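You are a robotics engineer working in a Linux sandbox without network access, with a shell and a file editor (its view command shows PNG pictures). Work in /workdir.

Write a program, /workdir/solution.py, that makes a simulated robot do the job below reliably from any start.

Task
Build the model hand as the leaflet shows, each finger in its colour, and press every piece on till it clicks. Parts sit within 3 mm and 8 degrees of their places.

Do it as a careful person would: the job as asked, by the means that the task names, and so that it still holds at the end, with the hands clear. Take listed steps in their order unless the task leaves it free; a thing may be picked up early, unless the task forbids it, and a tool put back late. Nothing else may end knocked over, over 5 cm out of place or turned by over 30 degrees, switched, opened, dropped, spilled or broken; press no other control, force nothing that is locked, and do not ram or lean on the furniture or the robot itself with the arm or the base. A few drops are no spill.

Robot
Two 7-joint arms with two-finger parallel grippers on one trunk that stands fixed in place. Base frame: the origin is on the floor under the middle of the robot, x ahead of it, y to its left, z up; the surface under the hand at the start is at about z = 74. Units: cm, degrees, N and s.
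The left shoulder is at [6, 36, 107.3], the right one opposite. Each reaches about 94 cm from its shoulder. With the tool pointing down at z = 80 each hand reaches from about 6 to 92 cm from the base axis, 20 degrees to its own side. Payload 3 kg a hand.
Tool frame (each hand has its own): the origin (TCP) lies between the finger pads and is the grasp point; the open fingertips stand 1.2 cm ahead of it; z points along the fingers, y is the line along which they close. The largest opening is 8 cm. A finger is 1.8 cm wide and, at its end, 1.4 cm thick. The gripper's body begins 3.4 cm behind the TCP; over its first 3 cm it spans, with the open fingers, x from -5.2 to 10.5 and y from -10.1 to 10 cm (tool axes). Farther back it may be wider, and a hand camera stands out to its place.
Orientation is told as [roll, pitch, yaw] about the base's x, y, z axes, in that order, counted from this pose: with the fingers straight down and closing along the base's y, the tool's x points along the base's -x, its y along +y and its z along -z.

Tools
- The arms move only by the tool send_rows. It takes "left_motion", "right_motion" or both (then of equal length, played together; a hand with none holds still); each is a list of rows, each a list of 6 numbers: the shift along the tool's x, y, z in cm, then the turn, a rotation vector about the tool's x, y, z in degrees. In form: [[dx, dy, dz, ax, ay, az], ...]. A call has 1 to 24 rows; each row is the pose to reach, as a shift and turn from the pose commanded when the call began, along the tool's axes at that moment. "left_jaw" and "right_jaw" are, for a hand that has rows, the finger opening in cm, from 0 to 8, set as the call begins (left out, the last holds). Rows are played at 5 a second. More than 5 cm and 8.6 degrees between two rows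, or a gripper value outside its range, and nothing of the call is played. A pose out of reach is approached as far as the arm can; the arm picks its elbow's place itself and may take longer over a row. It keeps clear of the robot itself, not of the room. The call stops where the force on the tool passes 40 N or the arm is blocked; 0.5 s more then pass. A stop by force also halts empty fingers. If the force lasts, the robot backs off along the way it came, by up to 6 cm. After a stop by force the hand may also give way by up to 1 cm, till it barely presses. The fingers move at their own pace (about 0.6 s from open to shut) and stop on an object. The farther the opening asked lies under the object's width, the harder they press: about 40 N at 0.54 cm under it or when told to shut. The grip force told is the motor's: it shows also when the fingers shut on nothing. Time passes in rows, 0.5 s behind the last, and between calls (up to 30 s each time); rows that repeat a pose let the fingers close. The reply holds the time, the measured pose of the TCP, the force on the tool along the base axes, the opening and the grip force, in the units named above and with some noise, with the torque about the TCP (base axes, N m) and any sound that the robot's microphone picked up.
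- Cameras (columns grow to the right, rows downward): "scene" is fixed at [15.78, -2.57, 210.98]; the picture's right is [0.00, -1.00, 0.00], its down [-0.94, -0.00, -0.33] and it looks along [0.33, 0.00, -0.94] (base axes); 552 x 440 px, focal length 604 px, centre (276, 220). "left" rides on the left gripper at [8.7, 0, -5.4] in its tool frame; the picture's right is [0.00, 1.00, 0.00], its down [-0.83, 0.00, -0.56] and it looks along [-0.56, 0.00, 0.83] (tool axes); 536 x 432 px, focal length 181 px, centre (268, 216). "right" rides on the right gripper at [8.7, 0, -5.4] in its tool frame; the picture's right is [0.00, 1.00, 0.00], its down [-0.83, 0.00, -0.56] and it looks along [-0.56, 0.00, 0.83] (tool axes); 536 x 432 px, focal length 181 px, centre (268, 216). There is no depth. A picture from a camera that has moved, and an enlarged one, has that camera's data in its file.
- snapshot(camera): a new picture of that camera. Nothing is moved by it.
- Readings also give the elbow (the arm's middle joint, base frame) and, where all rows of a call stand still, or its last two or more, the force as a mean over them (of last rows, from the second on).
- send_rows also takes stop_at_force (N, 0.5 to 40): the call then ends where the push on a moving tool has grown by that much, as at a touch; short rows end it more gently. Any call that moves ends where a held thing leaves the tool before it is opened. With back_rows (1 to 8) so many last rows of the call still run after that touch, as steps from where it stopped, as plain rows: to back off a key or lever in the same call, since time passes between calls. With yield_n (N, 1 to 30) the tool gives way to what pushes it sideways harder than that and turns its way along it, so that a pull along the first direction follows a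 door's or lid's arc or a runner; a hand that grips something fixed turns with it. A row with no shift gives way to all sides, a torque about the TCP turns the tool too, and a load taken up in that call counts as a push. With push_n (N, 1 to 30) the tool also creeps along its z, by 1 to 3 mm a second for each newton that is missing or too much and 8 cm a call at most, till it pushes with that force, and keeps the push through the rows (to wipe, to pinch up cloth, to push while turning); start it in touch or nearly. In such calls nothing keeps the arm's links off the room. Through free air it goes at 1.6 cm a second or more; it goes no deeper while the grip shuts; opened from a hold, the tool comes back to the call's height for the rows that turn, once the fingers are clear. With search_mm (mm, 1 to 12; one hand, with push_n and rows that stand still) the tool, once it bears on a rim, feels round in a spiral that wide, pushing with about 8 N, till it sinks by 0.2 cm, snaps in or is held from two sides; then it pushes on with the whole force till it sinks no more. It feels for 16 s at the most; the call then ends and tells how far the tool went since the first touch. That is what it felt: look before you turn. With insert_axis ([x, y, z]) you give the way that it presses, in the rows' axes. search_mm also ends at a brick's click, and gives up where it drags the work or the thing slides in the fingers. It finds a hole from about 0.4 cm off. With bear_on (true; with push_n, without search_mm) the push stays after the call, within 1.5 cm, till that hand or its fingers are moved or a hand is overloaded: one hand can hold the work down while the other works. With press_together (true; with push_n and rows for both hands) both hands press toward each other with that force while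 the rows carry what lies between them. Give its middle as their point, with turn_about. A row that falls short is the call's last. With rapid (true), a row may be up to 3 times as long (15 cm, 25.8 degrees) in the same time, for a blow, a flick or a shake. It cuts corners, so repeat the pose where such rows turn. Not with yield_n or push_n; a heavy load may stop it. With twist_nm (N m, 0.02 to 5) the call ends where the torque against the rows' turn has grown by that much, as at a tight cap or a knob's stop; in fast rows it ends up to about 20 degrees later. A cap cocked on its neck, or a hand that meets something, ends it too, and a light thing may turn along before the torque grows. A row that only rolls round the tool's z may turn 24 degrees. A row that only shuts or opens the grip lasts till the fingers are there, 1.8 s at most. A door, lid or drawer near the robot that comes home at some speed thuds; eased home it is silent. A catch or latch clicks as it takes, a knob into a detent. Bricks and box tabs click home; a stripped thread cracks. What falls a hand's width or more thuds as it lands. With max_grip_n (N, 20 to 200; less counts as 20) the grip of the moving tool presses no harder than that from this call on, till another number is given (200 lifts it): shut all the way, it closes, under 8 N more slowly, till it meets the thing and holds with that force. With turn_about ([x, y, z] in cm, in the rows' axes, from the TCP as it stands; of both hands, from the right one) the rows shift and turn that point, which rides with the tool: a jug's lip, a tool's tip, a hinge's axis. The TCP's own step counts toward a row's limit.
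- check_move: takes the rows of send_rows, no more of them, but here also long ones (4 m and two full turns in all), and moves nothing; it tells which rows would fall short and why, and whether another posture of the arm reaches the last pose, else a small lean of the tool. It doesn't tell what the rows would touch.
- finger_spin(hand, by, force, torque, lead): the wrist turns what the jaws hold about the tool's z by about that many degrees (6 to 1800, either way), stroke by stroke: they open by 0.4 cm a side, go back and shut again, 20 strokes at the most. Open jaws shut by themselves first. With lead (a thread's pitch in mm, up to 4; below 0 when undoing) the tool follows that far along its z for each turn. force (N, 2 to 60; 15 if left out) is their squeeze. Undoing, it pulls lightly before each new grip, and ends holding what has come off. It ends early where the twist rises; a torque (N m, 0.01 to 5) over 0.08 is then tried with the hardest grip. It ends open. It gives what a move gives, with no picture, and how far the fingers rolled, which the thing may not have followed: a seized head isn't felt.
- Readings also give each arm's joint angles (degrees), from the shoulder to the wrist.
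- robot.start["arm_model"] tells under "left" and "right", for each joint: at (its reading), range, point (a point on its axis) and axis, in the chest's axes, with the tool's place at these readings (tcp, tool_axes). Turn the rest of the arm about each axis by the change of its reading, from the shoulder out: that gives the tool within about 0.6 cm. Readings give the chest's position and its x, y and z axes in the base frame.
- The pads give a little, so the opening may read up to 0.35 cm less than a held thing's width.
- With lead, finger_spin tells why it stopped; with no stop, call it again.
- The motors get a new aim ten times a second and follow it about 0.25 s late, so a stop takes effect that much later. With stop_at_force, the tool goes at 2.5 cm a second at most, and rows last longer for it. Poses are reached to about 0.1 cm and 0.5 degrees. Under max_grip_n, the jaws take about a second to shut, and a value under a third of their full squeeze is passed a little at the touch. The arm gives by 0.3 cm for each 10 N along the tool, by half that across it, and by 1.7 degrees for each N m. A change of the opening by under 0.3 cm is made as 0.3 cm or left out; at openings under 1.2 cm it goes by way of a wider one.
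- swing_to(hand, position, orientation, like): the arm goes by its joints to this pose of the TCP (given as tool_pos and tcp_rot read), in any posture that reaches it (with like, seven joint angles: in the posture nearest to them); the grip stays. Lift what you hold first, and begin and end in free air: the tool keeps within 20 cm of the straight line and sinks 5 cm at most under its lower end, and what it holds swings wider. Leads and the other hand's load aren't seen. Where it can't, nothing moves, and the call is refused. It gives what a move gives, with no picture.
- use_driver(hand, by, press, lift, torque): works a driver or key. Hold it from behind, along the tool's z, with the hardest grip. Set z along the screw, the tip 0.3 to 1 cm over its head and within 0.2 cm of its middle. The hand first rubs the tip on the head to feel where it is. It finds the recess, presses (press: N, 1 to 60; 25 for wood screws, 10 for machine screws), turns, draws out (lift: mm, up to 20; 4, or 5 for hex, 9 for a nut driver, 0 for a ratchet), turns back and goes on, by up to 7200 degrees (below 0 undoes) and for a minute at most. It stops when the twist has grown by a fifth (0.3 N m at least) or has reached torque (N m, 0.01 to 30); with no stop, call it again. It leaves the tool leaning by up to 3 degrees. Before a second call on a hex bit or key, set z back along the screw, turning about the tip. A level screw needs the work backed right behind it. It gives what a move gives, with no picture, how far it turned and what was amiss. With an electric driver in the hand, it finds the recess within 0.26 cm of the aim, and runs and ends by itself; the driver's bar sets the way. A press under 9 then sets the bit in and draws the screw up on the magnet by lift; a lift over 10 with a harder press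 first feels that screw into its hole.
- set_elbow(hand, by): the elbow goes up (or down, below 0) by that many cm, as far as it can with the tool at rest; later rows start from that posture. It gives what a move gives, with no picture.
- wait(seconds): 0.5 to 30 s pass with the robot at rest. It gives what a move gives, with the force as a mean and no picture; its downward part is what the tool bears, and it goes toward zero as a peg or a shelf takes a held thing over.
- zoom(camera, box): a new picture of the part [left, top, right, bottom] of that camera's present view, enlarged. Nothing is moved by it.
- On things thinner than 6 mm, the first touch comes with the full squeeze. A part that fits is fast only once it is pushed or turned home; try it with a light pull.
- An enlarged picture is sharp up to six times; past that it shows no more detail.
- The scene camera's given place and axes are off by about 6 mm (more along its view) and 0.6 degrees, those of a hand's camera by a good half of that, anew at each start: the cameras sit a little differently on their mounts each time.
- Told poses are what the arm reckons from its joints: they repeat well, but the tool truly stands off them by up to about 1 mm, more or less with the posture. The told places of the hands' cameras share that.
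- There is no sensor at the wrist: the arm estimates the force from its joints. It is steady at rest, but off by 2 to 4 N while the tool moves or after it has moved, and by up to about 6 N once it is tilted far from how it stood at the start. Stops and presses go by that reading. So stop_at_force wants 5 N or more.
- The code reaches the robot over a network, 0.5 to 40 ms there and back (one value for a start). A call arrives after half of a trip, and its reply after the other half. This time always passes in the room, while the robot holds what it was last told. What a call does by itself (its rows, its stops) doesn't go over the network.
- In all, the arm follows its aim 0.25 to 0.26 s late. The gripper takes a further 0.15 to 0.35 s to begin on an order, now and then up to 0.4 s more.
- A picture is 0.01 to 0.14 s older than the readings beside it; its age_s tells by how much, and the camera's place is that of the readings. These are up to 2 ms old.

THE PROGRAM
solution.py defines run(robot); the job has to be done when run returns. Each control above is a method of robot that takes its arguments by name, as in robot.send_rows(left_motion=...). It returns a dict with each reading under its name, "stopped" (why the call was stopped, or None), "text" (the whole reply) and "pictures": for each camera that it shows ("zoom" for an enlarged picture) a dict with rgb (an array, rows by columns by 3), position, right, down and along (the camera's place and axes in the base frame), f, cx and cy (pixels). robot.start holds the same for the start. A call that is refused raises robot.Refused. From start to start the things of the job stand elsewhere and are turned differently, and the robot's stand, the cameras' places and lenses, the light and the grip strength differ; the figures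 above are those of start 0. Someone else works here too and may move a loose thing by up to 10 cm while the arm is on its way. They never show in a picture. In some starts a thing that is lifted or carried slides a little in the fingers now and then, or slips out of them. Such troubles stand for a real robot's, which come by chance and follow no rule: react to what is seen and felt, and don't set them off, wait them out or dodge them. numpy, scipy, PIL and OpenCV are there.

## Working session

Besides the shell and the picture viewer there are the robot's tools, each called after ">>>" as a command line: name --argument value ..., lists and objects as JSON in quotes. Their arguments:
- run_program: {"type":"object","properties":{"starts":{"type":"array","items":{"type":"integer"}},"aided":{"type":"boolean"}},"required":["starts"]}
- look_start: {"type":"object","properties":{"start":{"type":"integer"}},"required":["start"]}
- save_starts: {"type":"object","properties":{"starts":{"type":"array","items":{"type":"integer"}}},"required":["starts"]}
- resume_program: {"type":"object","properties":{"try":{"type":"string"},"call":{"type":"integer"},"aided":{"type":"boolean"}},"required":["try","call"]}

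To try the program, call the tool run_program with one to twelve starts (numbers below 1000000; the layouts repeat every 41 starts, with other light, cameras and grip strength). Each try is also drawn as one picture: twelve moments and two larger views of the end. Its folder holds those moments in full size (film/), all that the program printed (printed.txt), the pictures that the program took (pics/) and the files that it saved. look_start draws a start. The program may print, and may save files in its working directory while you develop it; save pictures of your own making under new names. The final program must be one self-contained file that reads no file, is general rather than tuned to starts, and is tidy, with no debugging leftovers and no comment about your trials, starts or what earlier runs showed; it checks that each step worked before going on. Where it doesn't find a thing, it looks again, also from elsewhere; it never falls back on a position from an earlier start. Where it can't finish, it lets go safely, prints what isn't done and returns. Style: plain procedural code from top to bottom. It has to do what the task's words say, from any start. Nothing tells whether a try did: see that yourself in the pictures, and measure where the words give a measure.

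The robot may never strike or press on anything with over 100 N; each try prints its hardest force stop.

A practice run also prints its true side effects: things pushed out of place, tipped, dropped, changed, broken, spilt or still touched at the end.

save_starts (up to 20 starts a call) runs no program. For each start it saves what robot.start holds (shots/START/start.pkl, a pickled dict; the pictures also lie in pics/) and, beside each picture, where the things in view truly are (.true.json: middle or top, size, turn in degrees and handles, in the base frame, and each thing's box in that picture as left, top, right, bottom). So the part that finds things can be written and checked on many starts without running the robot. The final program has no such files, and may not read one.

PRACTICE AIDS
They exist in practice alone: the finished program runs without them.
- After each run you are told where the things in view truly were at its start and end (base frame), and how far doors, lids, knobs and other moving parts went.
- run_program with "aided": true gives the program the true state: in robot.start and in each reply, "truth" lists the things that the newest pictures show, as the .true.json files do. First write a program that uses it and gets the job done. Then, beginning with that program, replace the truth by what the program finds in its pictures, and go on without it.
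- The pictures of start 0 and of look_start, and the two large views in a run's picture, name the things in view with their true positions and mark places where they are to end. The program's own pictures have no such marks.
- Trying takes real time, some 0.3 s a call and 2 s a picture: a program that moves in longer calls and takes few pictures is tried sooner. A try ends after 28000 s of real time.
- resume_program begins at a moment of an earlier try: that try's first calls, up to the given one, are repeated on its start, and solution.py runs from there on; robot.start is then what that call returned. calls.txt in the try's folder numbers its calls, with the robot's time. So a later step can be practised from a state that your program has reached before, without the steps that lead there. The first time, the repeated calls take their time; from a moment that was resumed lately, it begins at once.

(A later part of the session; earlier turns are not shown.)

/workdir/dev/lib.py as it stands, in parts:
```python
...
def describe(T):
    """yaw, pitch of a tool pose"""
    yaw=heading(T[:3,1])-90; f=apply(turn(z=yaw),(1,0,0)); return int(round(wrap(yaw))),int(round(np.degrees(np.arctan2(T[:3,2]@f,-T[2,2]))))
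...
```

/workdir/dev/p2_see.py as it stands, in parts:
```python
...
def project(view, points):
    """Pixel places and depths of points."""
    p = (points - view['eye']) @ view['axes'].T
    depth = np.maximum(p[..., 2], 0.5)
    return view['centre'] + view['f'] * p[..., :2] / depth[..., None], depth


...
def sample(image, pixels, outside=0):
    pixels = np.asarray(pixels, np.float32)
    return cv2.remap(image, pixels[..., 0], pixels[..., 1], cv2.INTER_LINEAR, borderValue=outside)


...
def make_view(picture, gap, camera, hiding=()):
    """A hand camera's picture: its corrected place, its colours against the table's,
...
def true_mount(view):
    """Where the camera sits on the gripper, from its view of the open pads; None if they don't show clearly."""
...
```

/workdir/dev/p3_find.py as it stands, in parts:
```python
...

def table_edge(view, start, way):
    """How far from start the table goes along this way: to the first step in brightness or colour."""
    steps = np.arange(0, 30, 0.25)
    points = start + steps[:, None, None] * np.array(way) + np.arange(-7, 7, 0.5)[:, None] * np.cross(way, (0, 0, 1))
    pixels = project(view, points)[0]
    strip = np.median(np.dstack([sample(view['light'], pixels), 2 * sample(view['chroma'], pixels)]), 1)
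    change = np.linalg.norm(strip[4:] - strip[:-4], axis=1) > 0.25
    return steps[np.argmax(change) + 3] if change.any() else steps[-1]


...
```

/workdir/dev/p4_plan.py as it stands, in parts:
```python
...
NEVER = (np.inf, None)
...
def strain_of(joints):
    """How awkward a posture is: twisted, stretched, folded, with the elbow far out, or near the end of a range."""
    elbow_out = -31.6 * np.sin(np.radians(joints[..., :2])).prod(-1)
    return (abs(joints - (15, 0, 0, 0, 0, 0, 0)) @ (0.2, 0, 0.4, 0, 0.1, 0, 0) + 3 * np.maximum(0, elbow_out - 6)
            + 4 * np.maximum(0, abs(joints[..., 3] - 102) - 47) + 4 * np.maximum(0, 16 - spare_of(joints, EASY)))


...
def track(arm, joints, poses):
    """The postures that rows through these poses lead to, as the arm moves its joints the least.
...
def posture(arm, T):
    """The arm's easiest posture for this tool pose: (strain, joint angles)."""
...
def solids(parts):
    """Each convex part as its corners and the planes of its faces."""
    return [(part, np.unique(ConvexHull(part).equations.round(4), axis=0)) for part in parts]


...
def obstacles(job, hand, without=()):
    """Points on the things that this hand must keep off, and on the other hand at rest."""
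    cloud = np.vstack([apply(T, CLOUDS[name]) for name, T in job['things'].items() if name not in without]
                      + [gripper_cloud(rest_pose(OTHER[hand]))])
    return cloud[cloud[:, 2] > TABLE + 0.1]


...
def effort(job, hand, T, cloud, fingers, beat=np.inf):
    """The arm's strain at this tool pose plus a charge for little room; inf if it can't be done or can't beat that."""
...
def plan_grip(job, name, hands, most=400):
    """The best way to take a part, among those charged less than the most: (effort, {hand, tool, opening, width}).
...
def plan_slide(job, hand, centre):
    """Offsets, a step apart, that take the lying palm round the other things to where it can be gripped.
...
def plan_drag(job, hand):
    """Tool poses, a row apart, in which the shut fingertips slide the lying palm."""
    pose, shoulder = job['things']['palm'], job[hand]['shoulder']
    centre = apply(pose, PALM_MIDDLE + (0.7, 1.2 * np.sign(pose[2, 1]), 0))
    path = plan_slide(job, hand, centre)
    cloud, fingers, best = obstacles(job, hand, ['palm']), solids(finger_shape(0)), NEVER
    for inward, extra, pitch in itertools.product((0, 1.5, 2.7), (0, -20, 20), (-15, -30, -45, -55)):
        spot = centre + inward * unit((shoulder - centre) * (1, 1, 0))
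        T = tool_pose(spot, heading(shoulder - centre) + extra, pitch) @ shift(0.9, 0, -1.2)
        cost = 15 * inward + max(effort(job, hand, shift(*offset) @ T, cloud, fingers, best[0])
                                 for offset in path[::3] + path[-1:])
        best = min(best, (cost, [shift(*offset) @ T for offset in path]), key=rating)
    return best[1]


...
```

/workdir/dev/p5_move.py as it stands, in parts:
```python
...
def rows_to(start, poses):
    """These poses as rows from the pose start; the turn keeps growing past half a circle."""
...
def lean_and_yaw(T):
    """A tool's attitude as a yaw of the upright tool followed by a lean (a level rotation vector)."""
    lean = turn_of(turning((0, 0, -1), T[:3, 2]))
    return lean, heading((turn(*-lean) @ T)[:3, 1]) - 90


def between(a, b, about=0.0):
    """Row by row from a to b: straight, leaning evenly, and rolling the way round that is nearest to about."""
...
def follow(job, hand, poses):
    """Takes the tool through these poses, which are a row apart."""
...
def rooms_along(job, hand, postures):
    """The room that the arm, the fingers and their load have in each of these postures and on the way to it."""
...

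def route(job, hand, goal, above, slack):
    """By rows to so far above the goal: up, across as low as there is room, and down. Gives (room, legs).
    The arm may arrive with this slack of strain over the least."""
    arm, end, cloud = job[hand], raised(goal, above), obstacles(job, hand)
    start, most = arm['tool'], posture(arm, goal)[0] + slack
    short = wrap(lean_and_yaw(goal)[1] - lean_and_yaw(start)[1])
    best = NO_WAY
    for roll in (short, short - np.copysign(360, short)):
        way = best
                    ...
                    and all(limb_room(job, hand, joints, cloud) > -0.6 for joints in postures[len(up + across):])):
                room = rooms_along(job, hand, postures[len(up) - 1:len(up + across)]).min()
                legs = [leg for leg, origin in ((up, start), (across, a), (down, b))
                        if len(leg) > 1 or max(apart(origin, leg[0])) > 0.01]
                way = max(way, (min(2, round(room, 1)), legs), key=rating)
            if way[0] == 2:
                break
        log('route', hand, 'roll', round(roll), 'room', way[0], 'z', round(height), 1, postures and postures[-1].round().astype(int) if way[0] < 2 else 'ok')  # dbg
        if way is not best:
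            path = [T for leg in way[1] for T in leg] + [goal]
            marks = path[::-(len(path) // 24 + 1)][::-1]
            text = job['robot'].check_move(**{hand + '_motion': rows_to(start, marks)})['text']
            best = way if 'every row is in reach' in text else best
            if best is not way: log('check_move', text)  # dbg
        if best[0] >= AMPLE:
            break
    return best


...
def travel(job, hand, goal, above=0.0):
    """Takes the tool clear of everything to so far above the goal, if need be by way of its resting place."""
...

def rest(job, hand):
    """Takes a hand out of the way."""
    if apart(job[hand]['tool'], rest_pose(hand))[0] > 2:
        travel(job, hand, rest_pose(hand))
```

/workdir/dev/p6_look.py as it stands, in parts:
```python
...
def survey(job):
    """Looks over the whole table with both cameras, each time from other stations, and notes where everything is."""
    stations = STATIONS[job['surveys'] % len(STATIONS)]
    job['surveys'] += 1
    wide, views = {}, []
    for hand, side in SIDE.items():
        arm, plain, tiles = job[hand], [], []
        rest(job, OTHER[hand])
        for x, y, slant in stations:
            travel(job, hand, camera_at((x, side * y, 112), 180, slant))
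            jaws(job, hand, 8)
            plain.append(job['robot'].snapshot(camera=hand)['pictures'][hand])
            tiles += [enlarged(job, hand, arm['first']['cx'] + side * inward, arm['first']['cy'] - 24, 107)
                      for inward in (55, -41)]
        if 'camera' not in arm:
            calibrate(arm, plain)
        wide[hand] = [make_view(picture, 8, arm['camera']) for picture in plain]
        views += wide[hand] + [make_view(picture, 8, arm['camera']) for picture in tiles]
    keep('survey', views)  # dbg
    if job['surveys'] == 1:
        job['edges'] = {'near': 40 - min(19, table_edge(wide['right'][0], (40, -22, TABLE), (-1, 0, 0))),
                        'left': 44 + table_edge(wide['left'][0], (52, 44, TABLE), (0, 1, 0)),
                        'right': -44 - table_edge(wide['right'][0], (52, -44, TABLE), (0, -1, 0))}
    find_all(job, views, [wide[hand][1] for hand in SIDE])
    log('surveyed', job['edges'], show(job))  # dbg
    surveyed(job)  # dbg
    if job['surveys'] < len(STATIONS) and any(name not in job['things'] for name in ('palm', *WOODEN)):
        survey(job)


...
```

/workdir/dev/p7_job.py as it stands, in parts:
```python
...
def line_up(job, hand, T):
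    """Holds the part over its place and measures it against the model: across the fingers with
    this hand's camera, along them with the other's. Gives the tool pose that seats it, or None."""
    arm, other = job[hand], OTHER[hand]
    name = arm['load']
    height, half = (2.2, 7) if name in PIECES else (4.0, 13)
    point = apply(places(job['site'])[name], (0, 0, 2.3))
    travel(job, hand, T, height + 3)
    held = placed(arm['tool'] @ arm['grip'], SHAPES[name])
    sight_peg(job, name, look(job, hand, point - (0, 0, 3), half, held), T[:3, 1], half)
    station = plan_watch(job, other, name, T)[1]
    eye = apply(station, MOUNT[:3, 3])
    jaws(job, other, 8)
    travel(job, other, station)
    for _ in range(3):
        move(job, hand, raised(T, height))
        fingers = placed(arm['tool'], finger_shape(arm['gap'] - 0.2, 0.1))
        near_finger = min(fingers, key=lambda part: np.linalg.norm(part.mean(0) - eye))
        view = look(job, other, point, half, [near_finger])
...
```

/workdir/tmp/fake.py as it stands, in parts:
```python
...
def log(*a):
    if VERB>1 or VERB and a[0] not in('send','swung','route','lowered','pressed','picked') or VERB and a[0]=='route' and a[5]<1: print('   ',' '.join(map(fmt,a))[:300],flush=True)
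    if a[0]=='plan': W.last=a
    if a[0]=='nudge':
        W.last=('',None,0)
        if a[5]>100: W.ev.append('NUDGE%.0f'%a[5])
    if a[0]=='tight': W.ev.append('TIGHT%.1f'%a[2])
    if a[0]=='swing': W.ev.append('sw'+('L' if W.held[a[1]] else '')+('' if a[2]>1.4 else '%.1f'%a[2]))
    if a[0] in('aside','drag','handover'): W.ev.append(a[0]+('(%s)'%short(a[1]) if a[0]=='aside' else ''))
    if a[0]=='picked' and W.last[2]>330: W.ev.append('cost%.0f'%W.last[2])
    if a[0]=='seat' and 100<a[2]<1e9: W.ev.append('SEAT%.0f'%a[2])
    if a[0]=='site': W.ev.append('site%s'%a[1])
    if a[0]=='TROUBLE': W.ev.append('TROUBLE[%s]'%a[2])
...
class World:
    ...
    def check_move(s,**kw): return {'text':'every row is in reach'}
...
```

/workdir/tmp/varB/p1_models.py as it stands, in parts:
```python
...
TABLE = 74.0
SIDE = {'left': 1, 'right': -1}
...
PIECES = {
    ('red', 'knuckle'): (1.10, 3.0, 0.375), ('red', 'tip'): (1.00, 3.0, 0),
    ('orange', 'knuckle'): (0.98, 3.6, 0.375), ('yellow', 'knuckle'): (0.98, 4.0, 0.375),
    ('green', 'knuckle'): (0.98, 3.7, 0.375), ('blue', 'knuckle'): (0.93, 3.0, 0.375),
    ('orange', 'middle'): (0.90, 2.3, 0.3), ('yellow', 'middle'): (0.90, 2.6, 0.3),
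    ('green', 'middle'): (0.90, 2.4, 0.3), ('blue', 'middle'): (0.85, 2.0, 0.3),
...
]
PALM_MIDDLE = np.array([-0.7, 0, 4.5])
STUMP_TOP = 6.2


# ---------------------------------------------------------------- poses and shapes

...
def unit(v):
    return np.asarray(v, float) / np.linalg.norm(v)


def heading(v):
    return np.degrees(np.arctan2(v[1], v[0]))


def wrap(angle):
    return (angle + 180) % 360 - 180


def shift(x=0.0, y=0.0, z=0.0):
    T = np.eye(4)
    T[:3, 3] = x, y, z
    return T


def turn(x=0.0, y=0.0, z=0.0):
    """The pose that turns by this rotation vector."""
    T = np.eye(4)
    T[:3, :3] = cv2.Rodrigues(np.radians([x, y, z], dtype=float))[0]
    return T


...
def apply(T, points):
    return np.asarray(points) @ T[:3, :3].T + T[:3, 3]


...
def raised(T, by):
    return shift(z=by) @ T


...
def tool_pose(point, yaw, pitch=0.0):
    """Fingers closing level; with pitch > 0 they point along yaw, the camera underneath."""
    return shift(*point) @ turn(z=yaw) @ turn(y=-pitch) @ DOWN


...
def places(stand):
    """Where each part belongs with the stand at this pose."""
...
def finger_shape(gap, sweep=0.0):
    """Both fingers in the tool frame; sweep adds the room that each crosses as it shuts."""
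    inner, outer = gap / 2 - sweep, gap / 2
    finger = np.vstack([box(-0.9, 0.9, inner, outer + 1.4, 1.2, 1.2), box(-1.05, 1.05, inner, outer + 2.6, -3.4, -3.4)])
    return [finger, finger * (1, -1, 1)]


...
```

>>> resume_program --try "059_start800" --call 86 --aided true

```text
start 800: the program ran to its end; ended at 138 s after 0 calls; force stops 0; side effects: none; picture: runs/062_start800/film.png
truly, at the start (base frame, cm): wrist stand middle [67.5, -2.9, 77.8], turned -93.0 degrees; printed palm middle [88.3, -16.4, 75.6], turned -19.0 degrees; red knuckle joint middle [67.4, 10.4, 75.0], turned -44.0 degrees; red finger tip middle [80.0, 6.9, 74.9], turned -139.0 degrees; orange knuckle joint middle [82.4, 17.1, 74.9], turned -35.0 degrees; orange finger joint middle [54.4, 3.3, 74.9], turned -24.0 degrees; orange finger tip middle [78.3, 34.9, 74.8], turned 77.0 degrees; yellow knuckle joint middle [74.4, -13.7, 75.0], turned 46.0 degrees; yellow finger joint middle [56.7, 7.2, 74.9], turned -28.0 degrees; yellow finger tip middle [76.6, -32.5, 74.8], turned 123.0 degrees; green knuckle joint middle [76.5, -1.5, 74.9], turned 2.0 degrees; green finger joint middle [81.7, -5.2, 74.9], turned 129.0 degrees; green finger tip middle [58.8, 28.7, 74.8], turned -141.0 degrees; blue knuckle joint middle [67.9, -35.6, 74.9], turned -151.0 degrees; blue finger joint middle [57.7, -9.6, 74.8], turned 104.0 degrees; blue finger tip middle [76.4, -8.7, 74.7], turned -55.0 degrees
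truly, at the end (base frame, cm): wrist stand middle [48.2, -10.1, 77.8], turned 0.0 degrees; printed palm middle [97.6, -16.9, 75.2], turned -15.0 degrees; red knuckle joint middle [67.4, 10.4, 75.0], turned -44.0 degrees; red finger tip middle [80.0, 6.9, 74.9], turned -139.0 degrees; orange knuckle joint middle [82.4, 17.1, 74.9], turned -35.0 degrees; orange finger joint middle [54.4, 3.3, 74.9], turned -24.0 degrees; orange finger tip middle [78.3, 34.9, 74.8], turned 77.0 degrees; yellow knuckle joint middle [74.4, -13.7, 75.0], turned 46.0 degrees; yellow finger joint middle [56.7, 7.2, 74.9], turned -28.0 degrees; yellow finger tip middle [76.6, -32.5, 74.8], turned 123.0 degrees; green knuckle joint middle [76.5, -1.5, 74.9], turned 2.0 degrees; green finger joint middle [81.7, -5.2, 74.9], turned 129.0 degrees; green finger tip middle [58.8, 28.7, 74.8], turned -141.0 degrees; blue knuckle joint middle [67.9, -35.6, 74.9], turned -151.0 degrees; blue finger joint middle [50.4, -26.4, 74.9], turned -7.0 degrees; blue finger tip middle [76.4, -8.7, 74.7], turned -55.0 degrees
time: 138.0
left_tool_pos: [54.03, 33.78, 107.05]
left_tcp_rot: [0.0, 0.0, -109.6]
left_wrist_force: [-0.4, -0.4, -0.9]
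left_ft_torque: [-0.01, 0.02, -0.13]
left_finger_gap: 8.01
left_gripper_force: 0.0
left_joint angles: [9.0, -11.3, -6.1, 131.4, -1.4, 59.8, -105.8]
left_elbow: [7.99, 36.61, 139.91]
right_tool_pos: [88.69, -13.97, 79.48]
right_tcp_rot: [-0.1, 30.0, -167.2]
right_wrist_force: [0.3, -1.0, -1.4]
right_ft_torque: [-0.04, -0.12, 0.01]
right_finger_gap: 0.0
right_gripper_force: 29.8
right_joint angles: [14.0, 69.6, 1.3, 59.1, -5.1, 21.4, -174.4]
right_elbow: [37.5, -27.9, 110.6]
right joints allow a turn about the tool's z of: [320.0, -50.0]
chest position: [-0.01, -0.01, 107.29]
chest axes: [[1.0, 0.0, 0.0], [0.0, 1.0, 0.0], [0.0, 0.0, 1.0]]
```

```bash
cd /workdir; awk '$2>1150 && $2<1215 {printf "%s:%s:%s ", $1,$2,substr($4,1,5)}' runs/059_start806/calls.txt; python - <<'E'
import cv2,numpy as np
def m(s,names):
    ims=[]
    for n in names:
        im=cv2.resize(cv2.imread(f'runs/059_start{s}/pics/{n}.png'),(400,322)); cv2.putText(im,f'{s} {n}',(4,16),0,0.55,(0,255,255),2); ims.append(im)
    return np.hstack(ims)
cv2.imwrite('tmp/a.png',np.vstack([m(806,['1003_zoom','1019_left','1024_left']),m(806,['1044_left','1032_right','1037_right'])]))
E
```

```text
880:1153.5:send_ 881:1159.3:send_ 882:1160.6:send_ 883:1162.8:send_ 884:1163.9:send_ 885:1163.9:zoom 886:1163.9:check 887:1165.0:send_ 888:1165.1:zoom 889:1166.5:send_ 890:1166.6:check 891:1167.5:send_ 892:1168.4:send_ 893:1169.3:send_ 894:1170.2:send_ 895:1172.0:send_ 896:1173.1:send_ 897:1174.0:send_ 898:1175.1:send_ 899:1175.6:check 900:1176.5:send_ 901:1181.8:send_ 902:1182.7:send_ 903:1183.6:send_ 904:1184.5:send_ 905:1186.3:send_ 906:1187.2:send_ 907:1188.3:send_ 908:1192.8:send_ 909:1194.7:swing 910:1197.8:swing 911:1198.8:swing 912:1203.3:send_ 913:1204.8:send_ 914:1204.8:zoom 915:1204.9:check 916:1206.0:send_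 917:1206.0:zoom 918:1207.6:send_ 919:1207.7:check 920:1208.6:send_ 921:1209.5:send_ 922:1210.4:send_ 923:1211.3:send_ 924:1213.0:send_ 925:1214.1:send_ 
```

View /workdir/tmp/a.png

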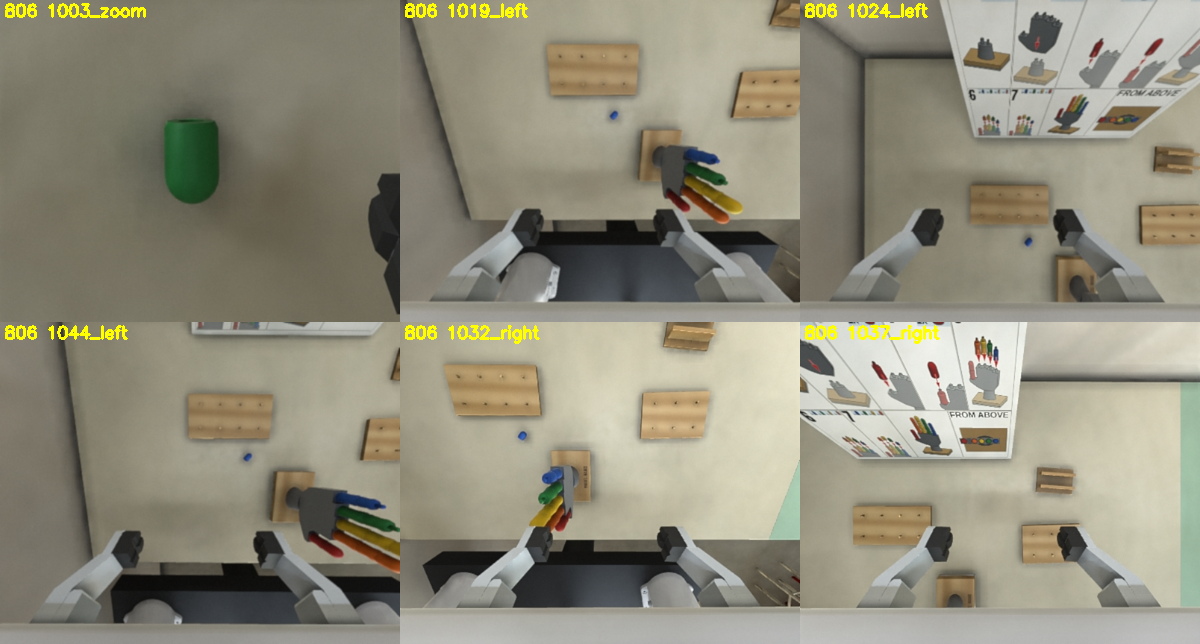

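```bash
cd /workdir; awk '$1>=912 && $1<945 {printf "%s:%s:%s ", $1,$2,substr($4,1,5)}' runs/059_start806/calls.txt; echo; ls runs/059_start806/pics/*.png | xargs -n1 basename | sort -n | awk -F_ '$1>940 && $1<1030' | tr '\n' ' '; for p in 1000 1003; do cat runs/059_start806/pics/${p}_zoom.json | tr -d '\n ' | cut -c1-400; echo; done; ls runs/059_start806/film
```

```text
912:1203.3:send_ 913:1204.8:send_ 914:1204.8:zoom 915:1204.9:check 916:1206.0:send_ 917:1206.0:zoom 918:1207.6:send_ 919:1207.7:check 920:1208.6:send_ 921:1209.5:send_ 922:1210.4:send_ 923:1211.3:send_ 924:1213.0:send_ 925:1214.1:send_ 926:1215.0:send_ 927:1215.6:check 928:1217.3:send_ 929:1220.8:send_ 930:1220.8:zoom 931:1221.0:check 932:1223.3:send_ 933:1224.2:send_ 934:1224.2:zoom 935:1225.6:send_ 936:1227.8:send_ 937:1229.9:send_ 938:1230.8:send_ 939:1232.3:send_ 940:1233.4:send_ 941:1233.5:check 942:1234.4:send_ 943:1239.0:send_ 944:1239.0:check 
967_zoom.png 970_zoom.png 983_zoom.png 987_zoom.png 1000_zoom.png 1003_zoom.png 1019_left.png 1020_zoom.png 1021_zoom.png 1024_left.png 1025_zoom.png 1026_zoom.png {"position":[54.01,25.85,94.48],"right":[0.69,0.7238,-0.0009],"down":[0.7109,-0.6782,-0.1859],"along":[-0.1352,0.1276,-0.9826],"f":816.3,"cx":452.5,"cy":-40.5,"age_s":0.024}

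{"position":[50.57,22.12,91.5],"right":[0.6905,0.7233,-0.0006],"down":[0.7106,-0.6786,-0.1857],"along":[-0.1347,0.1277,-0.9826],"f":684.8,"cx":226.5,"cy":-10.5,"age_s":0.042}

00_0s.png
01_55s.png
02_92s.png
03_142s.png
04_233s.png
05_339s.png
06_536s.png
07_735s.png
08_955s.png
09_1117s.png
10_1305s.png
11_1473s.png
```

```bash
cd /workdir; awk '$1>=944 && $1<970 {printf "%s:%s:%s ", $1,$2,substr($4,1,5)}' runs/059_start806/calls.txt; echo; grep -h -B6 -A1 "slipped" runs/0[3-5]*/log.txt 2>/dev/null | grep -v "^--" | grep "TROUBLE\|picked\|left the tool" | cut -c1-260 | tail -24
```

```text
944:1239.0:check 945:1242.7:send_ 946:1242.8:zoom 947:1242.8:check 948:1243.9:send_ 949:1243.9:zoom 950:1245.5:send_ 951:1245.5:check 952:1246.4:send_ 953:1247.3:send_ 954:1248.2:send_ 955:1249.1:send_ 956:1250.9:send_ 957:1252.0:send_ 958:1252.9:send_ 959:1253.5:check 960:1255.0:send_ 961:1258.5:send_ 962:1258.6:check 963:1262.3:send_ 964:1263.6:send_ 965:1263.6:snaps 966:1263.6:zoom 967:1263.7:zoom 968:1263.7:check 969:1266.0:send_ 
41 t53 r108 TROUBLE stand it slipped out of the fingers
613 t827 r1326 send left 24 {} [66.91  9.76 80.73] off [ 8.41 89.87] 0.00 [ 37  38 -15 114 -14  10 -77] (stopped in row 9 (left hand): the held thing left the tool; the commanded pose is now the measured one)
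613 t827 r1326 TROUBLE (orange tip) it slipped out of the fingers
726 t965 r1571 send left 2 {} [53.61 20.12 78.25] off [0.07 0.13] 0.00 [ 14  32  -4 121  41  54  29] (stopped in row 2 (left hand): the held thing left the tool; the commanded pose is now the measured one)
726 t965 r1571 TROUBLE (green tip) it slipped out of the fingers
211 t282 r490 send left 13 {} [49.21 20.83 84.91] off [14.04 43.45] 0.00 [  23   10   -5  145   45   27 -117] (stopped in row 4 (left hand): the held thing left the tool; the commanded pose is now the measured one)
211 t282 r490 TROUBLE (red tip) it slipped out of the fingers
671 t883 r1457 send right 24 {} [ 58.21 -22.2   90.93] off [ 3.9  18.91] 0.00 [-14  38  28  93   0  92 -56] (heard: thud, thud stopped in row 20 (right hand): the held thing left the tool; the commanded pose is now the measured one)
671 t883 r1457 TROUBLE (yellow tip) it slipped out of the fingers
410 t557 r922 send left 24 {} [51.64  9.86 84.66] off [ 9.79 83.13] 0.00 [ -1  20  27 134  65  27  15] (stopped in row 9 (left hand): the held thing left the tool; the commanded pose is now the measured one)
410 t557 r922 TROUBLE (yellow middle) it slipped out of the fingers
483 t641 r1068 picked (green middle) 0.05 1.63 1.79
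487 t648 r1077 send left 24 {} [ 56.66   1.   102.12] off [11.84 61.63] 0.00 [ 11  50  34  57  -4 116 -71] (heard: thud stopped in row 14 (left hand): the held thing left the tool; the commanded pose is now the measured one)
487 t648 r1077 TROUBLE (green middle) it slipped out of the fingers
574 t758 r1235 send right 24 {} [ 57.81 -24.73 101.2 ] off [ 3.05 20.29] 0.00 [ 14  22 -10  97  22  98 -72] (heard: thud stopped in row 20 (right hand): the held thing left the tool; the commanded pose is now the measured one)
574 t758 r1235 TROUBLE (blue middle) it slipped out of the fingers
741 t965 r1611 picked (green tip) 0.02 1.49 1.66
744 t970 r1618 send left 24 {} [60.16  8.89 88.47] off [11.86 58.12] 0.00 [  9  43  12  84  20  86 -36] (heard: thud stopped in row 14 (left hand): the held thing left the tool; the commanded pose is now the measured one)
744 t970 r1618 TROUBLE (green tip) it slipped out of the fingers
818 t1054 r1781 picked (blue tip) 0.05 1.46 1.56
822 t1061 r1791 send left 23 {} [ 49.38   4.58 101.14] off [15.1  62.99] 0.00 [ 12  29  27  89  -5 103 -86] (heard: thud stopped in row 13 (left hand): the held thing left the tool; the commanded pose is now the measured one)
822 t1061 r1791 TROUBLE (blue tip) it slipped out of the fingers
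864 t1108 r1858 send left 24 {} [54.8  10.62 78.45] off [ 3.4  26.44] 0.00 [ 18  33   9 117  -9  42  15] (stopped in row 18 (left hand): the held thing left the tool; the commanded pose is now the measured one)
864 t1108 r1858 TROUBLE (blue tip) it slipped out of the fingers
```

>>> resume_program --try "059_start806" --call 961 --aided true

```text
start 806: the program ran to its end; ended at 1259 s after 0 calls; force stops 1, the hardest at 40 N; side effects: none; picture: runs/063_start806/film.png
truly, at the start (base frame, cm): wrist stand middle [60.9, -12.7, 77.8], turned 83.0 degrees; printed palm middle [89.8, -27.9, 75.5], turned 94.0 degrees; red knuckle joint middle [76.6, 10.4, 75.0], turned 84.0 degrees; red finger tip middle [82.6, 6.6, 74.9], turned 156.0 degrees; orange knuckle joint middle [79.9, 18.0, 74.9], turned -66.0 degrees; orange finger joint middle [66.9, -38.0, 75.8], turned -15.0 degrees; orange finger tip middle [72.7, 0.2, 74.8], turned -12.0 degrees; yellow knuckle joint middle [72.8, -38.3, 74.9], turned -160.0 degrees; yellow finger joint middle [83.7, -3.7, 74.9], turned -113.0 degrees; yellow finger tip middle [74.3, -6.9, 74.8], turned 153.0 degrees; green knuckle joint middle [51.1, -25.9, 74.9], turned -128.0 degrees; green finger joint middle [73.1, -16.3, 74.9], turned 122.0 degrees; green finger tip middle [52.4, 21.5, 74.8], turned 47.0 degrees; blue knuckle joint middle [77.5, -42.3, 74.9], turned -174.0 degrees; blue finger joint middle [71.5, -45.5, 74.8], turned 54.0 degrees; blue finger tip middle [58.6, 8.2, 74.7], turned 49.0 degrees
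truly, at the end (base frame, cm): wrist stand middle [47.8, -4.0, 77.8], turned 0.0 degrees; printed palm middle [46.1, -4.0, 85.0], turned 0.0 degrees; red knuckle joint middle [41.0, -4.0, 85.8], turned 86.0 degrees; red finger tip middle [41.1, -4.0, 88.3], turned 51.0 degrees; orange knuckle joint middle [44.4, -4.0, 90.8], turned -69.0 degrees; orange finger joint middle [44.4, -4.0, 93.7], turned -88.0 degrees; orange finger tip middle [44.5, -4.0, 95.6], turned 102.0 degrees; yellow knuckle joint middle [46.7, -4.0, 91.3], turned -93.0 degrees; yellow finger joint middle [46.7, -4.0, 94.6], turned -89.0 degrees; yellow finger tip middle [46.7, -4.0, 96.7], turned -89.0 degrees; green knuckle joint middle [49.0, -4.0, 90.8], turned -91.0 degrees; green finger joint middle [49.0, -4.0, 93.9], turned -91.0 degrees; green finger tip middle [23.3, 0.6, 68.6], turned 48.0 degrees; blue knuckle joint middle [51.3, -4.0, 89.8], turned -104.0 degrees; blue finger joint middle [51.4, -4.0, 92.3], turned -93.0 degrees; blue finger tip middle [58.6, 8.2, 74.7], turned 49.0 degrees
time: 1258.5
left_tool_pos: [51.03, 5.22, 98.58]
left_tcp_rot: [-39.4, -16.0, -124.1]
left_wrist_force: [1.2, 0.9, 2.4]
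left_ft_torque: [0.2, -0.4, 0.08]
left_finger_gap: 0.0
left_gripper_force: 25.7
left_joint angles: [8.5, 33.8, 27.7, 87.0, -0.5, 102.4, -92.2]
left_elbow: [28.79, 28.7, 129.51]
right_tool_pos: [53.81, -34.13, 107.05]
right_tcp_rot: [-0.2, 0.1, 109.8]
right_wrist_force: [0.0, 0.7, -0.7]
right_ft_torque: [-0.28, 0.23, 0.03]
right_finger_gap: 2.86
right_gripper_force: 0.1
right_joint angles: [19.3, -12.3, -16.3, 132.0, -4.0, 59.6, -104.4]
right_elbow: [7.7, -37.89, 139.9]
left joints allow a turn about the tool's z of: [160.0, -220.0]
chest position: [-0.0, 0.0, 107.33]
chest axes: [[1.0, 0.0, 0.0001], [0.0, 1.0, 0.0], [-0.0001, 0.0, 1.0]]
heard: thud
stops so far: 1, the hardest at 40 N
stopped in row 15 (left hand): the held thing left the tool; the commanded pose is now
```

```bash
cd /workdir; cat > tmp/edge.py <<'E'
exec(open('/workdir/dev/lib.py').read())
import re
def pic(p):
    d=json.load(open(p[:-4]+'.json')); d['rgb']=cv2.imread(p)[:,:,::-1].copy(); return d
def te2(view, start, way, half):
    steps = np.arange(0, 30, 0.25)
    points = start + steps[:, None, None] * np.array(way) + np.arange(-half, half, 0.5)[:, None] * np.cross(way, (0, 0, 1))
    pixels = project(view, points)[0]
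    strip = np.dstack([sample(view['light'], pixels), 2 * sample(view['chroma'], pixels)])
    change = np.linalg.norm(np.median(strip[4:] - strip[:-4], 1), axis=1)
    return steps,change
seen=set(); rows=[]
for d in sorted(glob.glob('/workdir/runs/0*_start*')):
    s=int(d.split('start')[1])
    if s in seen: continue
    V={}
    for h,side in SIDE.items():
        for p in sorted(glob.glob(d+f'/pics/0[0-3]?_{h}.png'))[1:]:
            q=json.load(open(p[:-4]+'.json'))
            if np.linalg.norm(np.array(q['position'])-(57,21*side,112))<1.5:
                v=make_view(pic(p),8,{'mount':MOUNT,'table':np.zeros(2,np.float32)}); m=true_mount(v)
                V[h]=make_view(pic(p),8,{'mount':MOUNT if m is None else m,'table':np.zeros(2,np.float32)}); break
    if len(V)<2: continue
    seen.add(s); e=pickle.load(open(f'/workdir/scenes/{s%41}.pkl','rb'))['edges']
    rows.append((s,e,te2(V['right'],(40,-22,TABLE),(-1,0,0),10),te2(V['left'],(58,44,TABLE),(0,1,0),20),te2(V['right'],(58,-44,TABLE),(0,-1,0),20),
      (40-min(19,table_edge(V['right'],(40,-22,TABLE),(-1,0,0))),44+table_edge(V['left'],(52,44,TABLE),(0,1,0)),-44-table_edge(V['right'],(52,-44,TABLE),(0,-1,0)))))
pickle.dump(rows,open('/workdir/tmp/edge.pkl','wb')); print(len(rows))
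for k,(key,f) in enumerate((('near',lambda e:40-e),('left',lambda e:e-44),('right',lambda e:-44-e))):
    at=[];before=[];after=[]
    for r in rows:
        st,ch=r[2+k]; t=f(r[1][key]); x=st[3:-1]
        at.append((ch[abs(x-t)<1.3].max(),r[0])); before.append((ch[x<t-1.5].max(),r[0])); after.append((ch[x>t+2].max()/at[-1][0],r[0]))
    print(key,'at',[(round(float(a),2),s) for a,s in sorted(at)[:6]],'before',[(round(float(a),2),s) for a,s in sorted(before)[-6:]],'after/at',[(round(float(a),2),s) for a,s in sorted(after)[-4:]])
    print(' old wrong',[(r[0],float(r[5][k]),float(r[1][key])) for r in rows if abs(r[5][k]-r[1][key])>1.5])
E
time python tmp/edge.py
```

```text
125
near at [(0.48, 442), (0.5, 547), (0.52, 593), (0.57, 150), (0.58, 439), (0.59, 127)] before [(0.03, 290), (0.03, 503), (0.04, 450), (0.04, 130), (0.05, 539), (0.05, 293)] after/at [(2.61, 593), (2.77, 497), (2.83, 760), (3.53, 442)]
 old wrong []
left at [(0.55, 791), (0.57, 679), (0.59, 436), (0.59, 549), (0.61, 290), (0.61, 648)] before [(0.08, 739), (0.08, 242), (0.1, 96), (0.11, 138), (0.11, 228), (0.11, 290)] after/at [(0.47, 435), (0.49, 640), (0.53, 791), (0.88, 771)]
 old wrong [(242, 50.75, 58.25), (794, 45.5, 53.25)]
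right at [(0.07, 577), (0.26, 436), (0.27, 442), (0.29, 588), (0.29, 668), (0.29, 227)] before [(0.03, 614), (0.04, 548), (0.04, 242), (0.06, 307), (0.08, 746), (0.1, 781)] after/at [(0.1, 242), (0.17, 290), (0.24, 577), (0.41, 588)]
 old wrong [(436, -73.75, -56.75), (577, -73.75, -61.75)]
real	0m12.857s
user	0m11.566s
sys	0m0.410s
```

```bash
cd /workdir; sed -n 70,170p tmp/fake.py | cut -c1-260; cat tmp/all.sh
```

```text
        fing=solids(finger_shape(s.gap[h])); load=held and solids(placed(held[1],SHAPES[held[0]]))
        oc=gripper_cloud(s.tool(o)); ol=limbs_at(s.arm[o],s.q[o])
        for q in qs:
            T=forward(s.arm[h],q)[0]; limbs=limbs_at(s.arm[h],q)
            vals={'body':clearance(cloud,T,BODY,1),'limb':min(cdist(cloud[::3],limbs).min(),limbs[:,2].min()-TABLE,s.edges['left']-limbs[:,1].max()-1)-6,'table':lowest(T,GRIPPER_BODY+finger_shape(s.gap[h]))-TABLE+0.5*touch,
                  'arms':min(cdist(limbs,ol).min()-13,cdist(limbs,oc).min()-6.5,clearance(oc,T,BODY+fing,1))}
            if not touch and s.gap[h]>0:
                vals['finger']=clearance(cloud[cloud[:,2]>lowest(T,finger_shape(0))-0.02],T,fing,1)+0.15
                if held: vals['load']=clearance(cloud,T,load,1)+0.3
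            for k,v in vals.items():
                if v<0 and not any(e.startswith('HIT '+k) for e in s.ev):
                    near=names[int(np.argmin([clearance(c,T,BODY if k=='body' else fing if k=='finger' else load,5) for c in clouds]))] if k in('body','finger','load') else ''
                    s.ev.append('HIT %s %.1f %s %s'%(k,v,near and short(near),tag)); log(s.ev[-1],h,T[:3,3],describe(T),q.round(),s.q[o].round(),s.tool(o)[:3,3],describe(s.tool(o)),cdist(limbs,ol).min(),np.unravel_index(cdist(limbs,ol).argmin(),(18,18)),cdist(
    def send_rows(s,stop_at_force=None,push_n=None,insert_axis=None,**kw):
        h='left' if 'left_motion' in kw else 'right'; rows=np.array([[0]*6]+kw[h+'_motion']); assert len(rows)<=25
        poses=s.poses(h,rows[1:]); text=''; T0=s.tool(h)
        for a,b in zip([T0]+poses,poses):
            d,an=apart(a,b)
            if d>5 or an>8.6: raise s.Refused('row too long %.1f %.1f'%(d,an))
        if h+'_jaw' in kw:
            g=kw[h+'_jaw']
            if g==0:
                s.gap[h]=0
                for n,P in s.things.items():
                    loc=apply(np.linalg.inv(T0)@P,CLOUDS[n]); m=(abs(loc[:,0])<0.9)&(abs(loc[:,1])<3.5)&(abs(loc[:,2]-0.2)<1)
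                    if m.sum()>3 and (n in PIECES or n in('palm','stand')) and n==W.last[1]:
                        G=np.linalg.inv(T0)@P; s.gap[h]=np.ptp(loc[m,1])-0.1
                        if n in PIECES and abs(G[1,2])<0.7:
                            c=middle(n,G); G=shift(c[0],0,c[2])@turning(G[:3,2],G[:3,2]*(1,0,1))@shift(*-c)@G; s.gap[h]=1.85*PIECES[n][0]
                        elif n in PIECES:
                            c=middle(n,G); G=shift(c[0],0,c[2])@turning(G[:3,2],G[:3,2]*(0,1,0))@shift(*-c)@G
                        elif n=='palm' and abs(G[1,1])>0.7:
                            G=turning(G[:3,1],(0,np.sign(G[1,1]),0))@G; G[1,3]=0; s.gap[h]=2.38
                        s.held[h]=(n,G); break
            else:
                if s.held[h] and s.held[h][0] in PIECES:
                    n=s.held[h][0]; P=s.things[n]
                    if 0.1<abs(P[2,2]) and P[2,2]<0.9:
                        c=middle(n,P); s.things[n]=shift(*c[:2],TABLE+PIECES[n][0])@turning(P[:3,2],P[:3,2]*(1,1,0))@shift(*-c)@P
                s.gap[h]=g; s.held[h]=None
        held=s.held[h]
        if stop_at_force and held:
            n,G=held; seat=places(s.things['stand'])[n]
            if n!='stand' and np.linalg.norm((poses[-1]@G-seat)[:2,3])<0.2 and stop_at_force==12: poses=[raised(poses[-1],(seat-poses[-1]@G)[2,3])]; text='snap'
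            else: poses[-1]=raised(poses[-1],max(0,TABLE-lowest(poses[-1]@G,SHAPES[n])))
        elif stop_at_force==7: poses[-1]=raised(poses[-1],0.6)
        qs=track(s.arm[h],s.q[h],poses); s.rows+=len(poses)+3
        fr=[f.name for f in traceback.extract_stack()[-7:-2]]
        if len(poses)>1 or apart(T0,poses[0])[0]>0.01 or h+'_jaw' in kw and kw[h+'_jaw']: s.hit(h,qs,'/'.join(fr[-3:]),touch=bool(push_n or stop_at_force and (held or stop_at_force==7)))
        if qs: s.q[h]=qs[-1]
        if held: s.things[held[0]]=s.tool(h)@held[1]
        if push_n==10 and len(W.job['built'])==0: s.things['palm']=shift(*(s.tool(h)-T0)[:2,3])@s.things['palm']
        return s.reply(text)
    def swing_to(s,hand,position,orientation,like):
        s.hit(hand,np.linspace(s.q[hand],like,16),'swing'); s.q[hand]=np.array(like)
        if s.held[hand]: s.things[s.held[hand][0]]=s.tool(hand)@s.held[hand][1]
        return s.reply()
def survey(job):
    stations=STATIONS[job['surveys']%len(STATIONS)]; job['surveys']+=1
    for hand,side in SIDE.items():
        rest(job,OTHER[hand])
        for x,y,slant in stations: travel(job,hand,camera_at((x,side*y,112),180,slant)); jaws(job,hand,8)
    job['edges']=W.edges; job['things']=dict(W.things); note_stand(job,W.things['stand'])
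def look(job,hand,*a): return {'eye':apply(job[hand]['tool'],MOUNT[:3,3])}
def true_leans(job): return ''
_leans=finger_leans
def finger_leans(job):
    global fit
    old=fit; fit=lambda T,*a:(1,T)
    try: found=_leans(job)
    finally: fit=old
    job['checks']=job.get('checks',0)+1
    return {c:v+(0.15,0.15)*np.array(job['checks']==1) for c,v in found.items()}
def inspect(job,name,hand,T):
    close_views(job,hand,T,middle(name,job['things'][name]),6 if name in PIECES else 11); job['things'][name]=W.things[name]
def sight_peg(job,*a): note_stand(job,W.things['stand']); return 1
def measure_grip(job,hand,*a): job[hand]['grip']=W.held[hand][1]
_print=print
if __name__=='__main__':
  for L in map(int,sys.argv[1:]):
    W=World(L); OUT.clear(); t0=time.time()
    import io,contextlib
    try:
        with contextlib.redirect_stdout(sys.stdout if VERB else io.StringIO()): run(W)
    except SystemExit: OUT.append('GAVE UP')
    except Exception: OUT.append('CRASH '+traceback.format_exc()[-600:])
    print(L,'built',len(W.job['built']),'%.0fs'%(time.time()-t0),'|',' | '.join(OUT+W.ev),flush=True)
#!/bin/bash
# all.sh out L... : the stand-in on these layouts, two at a time
export OMP_NUM_THREADS=1 OPENBLAS_NUM_THREADS=1
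out=$1; shift; rm -rf /workdir/tmp/snap; mkdir -p /workdir/tmp/snap; cp /workdir/dev/p[0-9]_*.py /workdir/tmp/snap/
printf '%s\n' "$@" | SRC=/workdir/tmp/snap xargs -P 2 -n 1 python /workdir/tmp/fake.py > /workdir/tmp/$out 2>&1
sort -n -o /workdir/tmp/$out /workdir/tmp/$out
```

```bash
cd /workdir; python - <<'E'
import re
def sub(f,a,b):
    s=open(f).read(); assert s.count(a)==1,(f,a,s.count(a)); open(f,'w').write(s.replace(a,b))
sub('dev/p3_find.py','''def table_edge(view, start, way):
    """How far from start the table goes along this way: to the first step in brightness or colour."""
    steps = np.arange(0, 30, 0.25)
    points = start + steps[:, None, None] * np.array(way) + np.arange(-7, 7, 0.5)[:, None] * np.cross(way, (0, 0, 1))
    pixels = project(view, points)[0]
    strip = np.median(np.dstack([sample(view['light'], pixels), 2 * sample(view['chroma'], pixels)]), 1)
    change = np.linalg.norm(strip[4:] - strip[:-4], axis=1) > 0.25
''','''def table_edge(view, start, way, half):
    """How far from start the table goes along this way: to the first step in brightness or colour
    that runs straight across for so far to either side, as a shadow's border doesn't."""
    steps, across = np.arange(0, 30, 0.25), np.outer(np.arange(-half, half, 0.5), np.cross(way, (0, 0, 1)))
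    pixels = project(view, start + steps[:, None, None] * np.array(way) + across)[0]
    strip = np.dstack([sample(view['light'], pixels), 2 * sample(view['chroma'], pixels)])
    change = np.linalg.norm(np.median(strip[4:] - strip[:-4], 1), axis=1) > 0.22
''')
sub('dev/p6_look.py','''(40, -22, TABLE), (-1, 0, 0))),
                        'left': 44 + table_edge(wide['left'][0], (52, 44, TABLE), (0, 1, 0)),
                        'right': -44 - table_edge(wide['right'][0], (52, -44, TABLE), (0, -1, 0))}''',
'''(40, -22, TABLE), (-1, 0, 0), 10)),
                        'left': 44 + max(8, table_edge(wide['left'][0], (58, 44, TABLE), (0, 1, 0), 20)),
                        'right': -44 - table_edge(wide['right'][0], (58, -44, TABLE), (0, -1, 0), 20)}''')
sub('dev/p1_models.py','''PALM_MIDDLE = np.array([-0.7, 0, 4.5])
''','''PALM_MIDDLE = np.array([-0.7, 0, 4.5])
# Spots just inside the rim of its faces.
PALM_RIM = [(-7.3, 3.0), (-6.0, 2.5), (-4.2, 1.3), (-2.2, 0.6), (0, 0.5), (2.1, 0.6), (3.6, 2.4), (3.9, 5.0),
            (4.0, 7.0), (1.7, 7.7), (-1.2, 8.0), (-4.0, 7.7), (-4.1, 5.0)]
''')
sub('dev/p4_plan.py','''    """Tool poses, a row apart, in which the shut fingertips slide the lying palm."""
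    pose, shoulder = job['things']['palm'], job[hand]['shoulder']
    centre = apply(pose, PALM_MIDDLE + (0.7, 1.2 * np.sign(pose[2, 1]), 0))
    path = plan_slide(job, hand, centre)
    cloud, fingers, best = obstacles(job, hand, ['palm']), solids(finger_shape(0)), NEVER
    for inward, extra, pitch in itertools.product((0, 1.5, 2.7), (0, -20, 20), (-15, -30, -45, -55)):
        spot = centre + inward * unit((shoulder - centre) * (1, 1, 0))
        T = tool_pose(spot, heading(shoulder - centre) + extra, pitch) @ shift(0.9, 0, -1.2)
        cost = 15 * inward + max(effort(job, hand, shift(*offset) @ T, cloud, fingers, best[0])
                                 for offset in path[::3] + path[-1:])
        best = min(best, (cost, [shift(*offset) @ T for offset in path]), key=rating)
    return best[1]
''','''    """Tool poses, a row apart, in which the shut fingertips slide the lying palm: by its middle, or by its
    near rim if it lies far out. They end early where the arm can't go the whole way."""
    pose, shoulder = job['things']['palm'], job[hand]['shoulder']
    face = 1.2 * np.sign(pose[2, 1])
    centre = apply(pose, PALM_MIDDLE + (0.7, face, 0))
    inward, path = unit((shoulder - centre) * (1, 1, 0)), plan_slide(job, hand, centre)
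    rim = sorted(apply(pose, [(x, face, z) for x, z in PALM_RIM]), key=lambda spot: -spot @ inward)
    spots = [centre + distance * inward for distance in (0, 1.5, 2.7)] + rim[:3]
    cloud, fingers, best = obstacles(job, hand, ['palm']), solids(finger_shape(0)), NEVER
    for spot, extra, pitch in itertools.product(spots, (0, -20, 20), (-15, -30, -38, -45, -55)):
        T = tool_pose(spot, heading(inward) + extra, pitch) @ shift(0.9, 0, -1.2)
        poses, cost = [shift(*offset) @ T for offset in path], 0
        charge = 15 * np.linalg.norm(spot - centre) + 15 * np.linalg.norm(np.cross(spot - centre, inward))
        for k in [*range(0, len(path) - 1, 3), len(path) - 1]:
            cost = max(cost, charge + effort(job, hand, poses[k], cloud, fingers, best[0] - charge))
            if cost >= best[0]:
                break
            if k > 0:
                best = min(best, (cost + 500 * (1 - k / (len(path) - 1)), poses[:k + 1]), key=rating)
    return best[1]
''')
sub('dev/p5_move.py','''def rest(job, hand):''','''def carry_low(job, hand, goal):
    """Brings a piece beside the model and into the attitude of the goal, as low over the table as there is room:
    if it slips, it then doesn't fall far and bounce away. It stays where it is if the arm can't go on from there."""
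    arm, best = job[hand], (1.5, [])
    most = posture(arm, goal)[0] + 80
    short = wrap(lean_and_yaw(goal)[1] - lean_and_yaw(arm['tool'])[1])
    side = heading((arm['tool'] - goal)[:3, 3])
    for height, bearing in itertools.product((5, 8, 12), (side, 90 * SIDE[hand], 45 * SIDE[hand])):
        stage = shift(*apply(turn(z=bearing), (12, 0, TABLE + height - goal[2, 3]))) @ goal
        start, top = raised(arm['tool'], max(0, (stage - arm['tool'])[2, 3] - 3)), raised(stage, (goal - stage)[2, 3])
        for roll in (short, short - np.copysign(360, short)) if best[0] < 2 else ():
            low = between(arm['tool'], start) + between(start, stage, roll)
            path = low + between(stage, top) + between(top, goal)
            postures = track(arm, arm['joints'], path)
            if len(postures) == len(path) and strain_of(postures[-1]) < most:
                room = rooms_along(job, hand, postures[1:len(low) + 5]).min()
                best = max(best, (min(2, room), low), key=rating)
    log('carry', best[0], len(best[1]), best[1] and best[1][-1][:3, 3])  # dbg
    if best[1] and in_reach(job, hand, best[1]):
        follow(job, hand, best[1])


def rest(job, hand):''')
sub('dev/p5_move.py','''        if way is not best:
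            path = [T for leg in way[1] for T in leg] + [goal]
            marks = path[::-(len(path) // 24 + 1)][::-1]
            text = job['robot'].check_move(**{hand + '_motion': rows_to(start, marks)})['text']
            best = way if 'every row is in reach' in text else best
            if best is not way: log('check_move', text)  # dbg
''','''        if way is not best and in_reach(job, hand, [T for leg in way[1] for T in leg] + [goal]):
            best = way
''')
sub('dev/p5_move.py','''def route(job, hand, goal, above, slack):''','''def in_reach(job, hand, path):
    """Whether the robot itself finds that the tool can follow these poses."""
    marks = path[::-(len(path) // 24 + 1)][::-1]
    text = job['robot'].check_move(**{hand + '_motion': rows_to(job[hand]['tool'], marks)})['text']
    if 'every row is in reach' not in text: log('check_move', text)  # dbg
    return 'every row is in reach' in text


def route(job, hand, goal, above, slack):''')
sub('dev/p7_job.py','''    point = apply(places(job['site'])[name], (0, 0, 2.3))
    travel(job, hand, T, height + 3)
''','''    point = apply(places(job['site'])[name], (0, 0, 2.3))
    if name in PIECES and arm['tool'][2, 3] < T[2, 3] - 3:
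        carry_low(job, hand, raised(T, height + 3))
    travel(job, hand, T, height + 3)
''')
sub('tmp/fake.py',"    if a[0]=='tight':","    if a[0]=='carry': W.ev.append('c%s'%('%.0f'%(a[3][2]-TABLE) if a[2] else 'X'))\n    if a[0]=='tight':")
E
cat > tmp/fardrag.py <<'E'
exec(open('/workdir/dev/lib.py').read())
job=pickle.load(open('/workdir/runs/060_start800/c01.pkl','rb'))[0]
old=job['things']['palm']
for yaw in range(0,360,45):
  out=[]
  for X in (94,96,97.6,99):
    T=turn(z=yaw-15)@turn(x=90*np.sign(old[2,1])); T=shift(*(np.array((X,-16.9,75.2))-apply(T,(-1.7,0,4.75))))@T
    job['things']['palm']=T; t0=time.time()
    c=plan_grip(job,'palm',SIDE,1400)[0]; p=plan_drag(job,'right')
    out.append('%.0f %s %.1fs'%(c,p and (p[0][:2,3].round(1).tolist(),(p[-1]-p[0])[:2,3].round().tolist(),describe(p[0])[1],int(posture(job['right'],p[0])[1][3])),time.time()-t0))
  print(yaw-15,' | '.join(out),flush=True)
E
export OMP_NUM_THREADS=1; (timeout 200 python tmp/fardrag.py > tmp/o1.txt 2>&1 &); timeout 200 python tmp/fake.py 27 2>&1 | cut -c1-900; cat tmp/o1.txt
```

```text
27 built 15 63s | stand:site[48. -4.] | palm:drag,handover,aside(palm),handover | rk:aside(rk),cX,swL | rt:aside(rt),swL,cX,swL | ok:c12 | yk:c12 | gk:c8 | bk:c12 | om:cX | ym:cX | gm:c12 | bm:c12 | ot:c12 | yt:aside(yt),cX | gt:c12 | bt:aside(bt),c12
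-15 332 ([92.9, -17.7], [-9.0, -18.0], -45, 44) 0.5s | inf ([93.0, -19.2], [-12.0, -15.0], -38, 41) 0.3s | inf ([92.4, -13.8], [-12.0, -18.0], -45, 38) 0.4s | inf None 0.3s
30 inf ([89.1, -17.1], [-12.0, -21.0], -38, 59) 0.3s | inf ([91.1, -17.1], [-15.0, -21.0], -38, 53) 0.4s | inf ([91.8, -18.2], [-15.0, -21.0], -38, 49) 0.2s | inf ([93.2, -18.2], [-18.0, -21.0], -38, 33) 0.3s
75 inf ([91.5, -15.8], [-12.0, -21.0], -38, 48) 0.2s | inf ([92.0, -18.4], [-12.0, -18.0], -38, 49) 0.2s | inf ([93.9, -20.7], [-15.0, -21.0], -55, 31) 0.3s | inf None 0.2s
120 inf ([91.4, -15.9], [-12.0, -21.0], -38, 49) 0.3s | inf ([92.3, -16.2], [-12.0, -21.0], -38, 42) 0.4s | inf ([92.1, -15.7], [-15.0, -21.0], -38, 43) 0.3s | inf ([93.3, -15.7], [-15.0, -21.0], -45, 30) 0.4s
165 inf ([91.0, -17.0], [-11.0, -22.0], -30, 45) 0.4s | inf ([91.6, -17.3], [-12.0, -21.0], -38, 50) 0.4s | inf ([91.8, -17.8], [-15.0, -21.0], -38, 49) 0.4s | inf ([93.2, -17.8], [-15.0, -21.0], -38, 31) 0.3s
210 inf ([92.4, -18.0], [-13.0, -21.0], -45, 48) 0.3s | inf ([92.0, -18.5], [-15.0, -22.0], -38, 49) 0.2s | inf ([92.6, -19.5], [-17.0, -21.0], -38, 45) 0.4s | inf ([92.9, -17.8], [-18.0, -22.0], -38, 38) 0.2s
255 inf ([92.3, -18.9], [-14.0, -22.0], -38, 47) 0.5s | inf ([92.2, -19.4], [-15.0, -21.0], -38, 48) 0.3s | inf ([93.6, -22.1], [-18.0, -21.0], -55, 38) 0.3s | inf None 0.3s
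300 inf ([91.4, -19.0], [-12.0, -21.0], -38, 50) 0.3s | inf ([93.4, -19.0], [-12.0, -18.0], -38, 33) 0.4s | inf None 0.3s | inf None 0.4s
```

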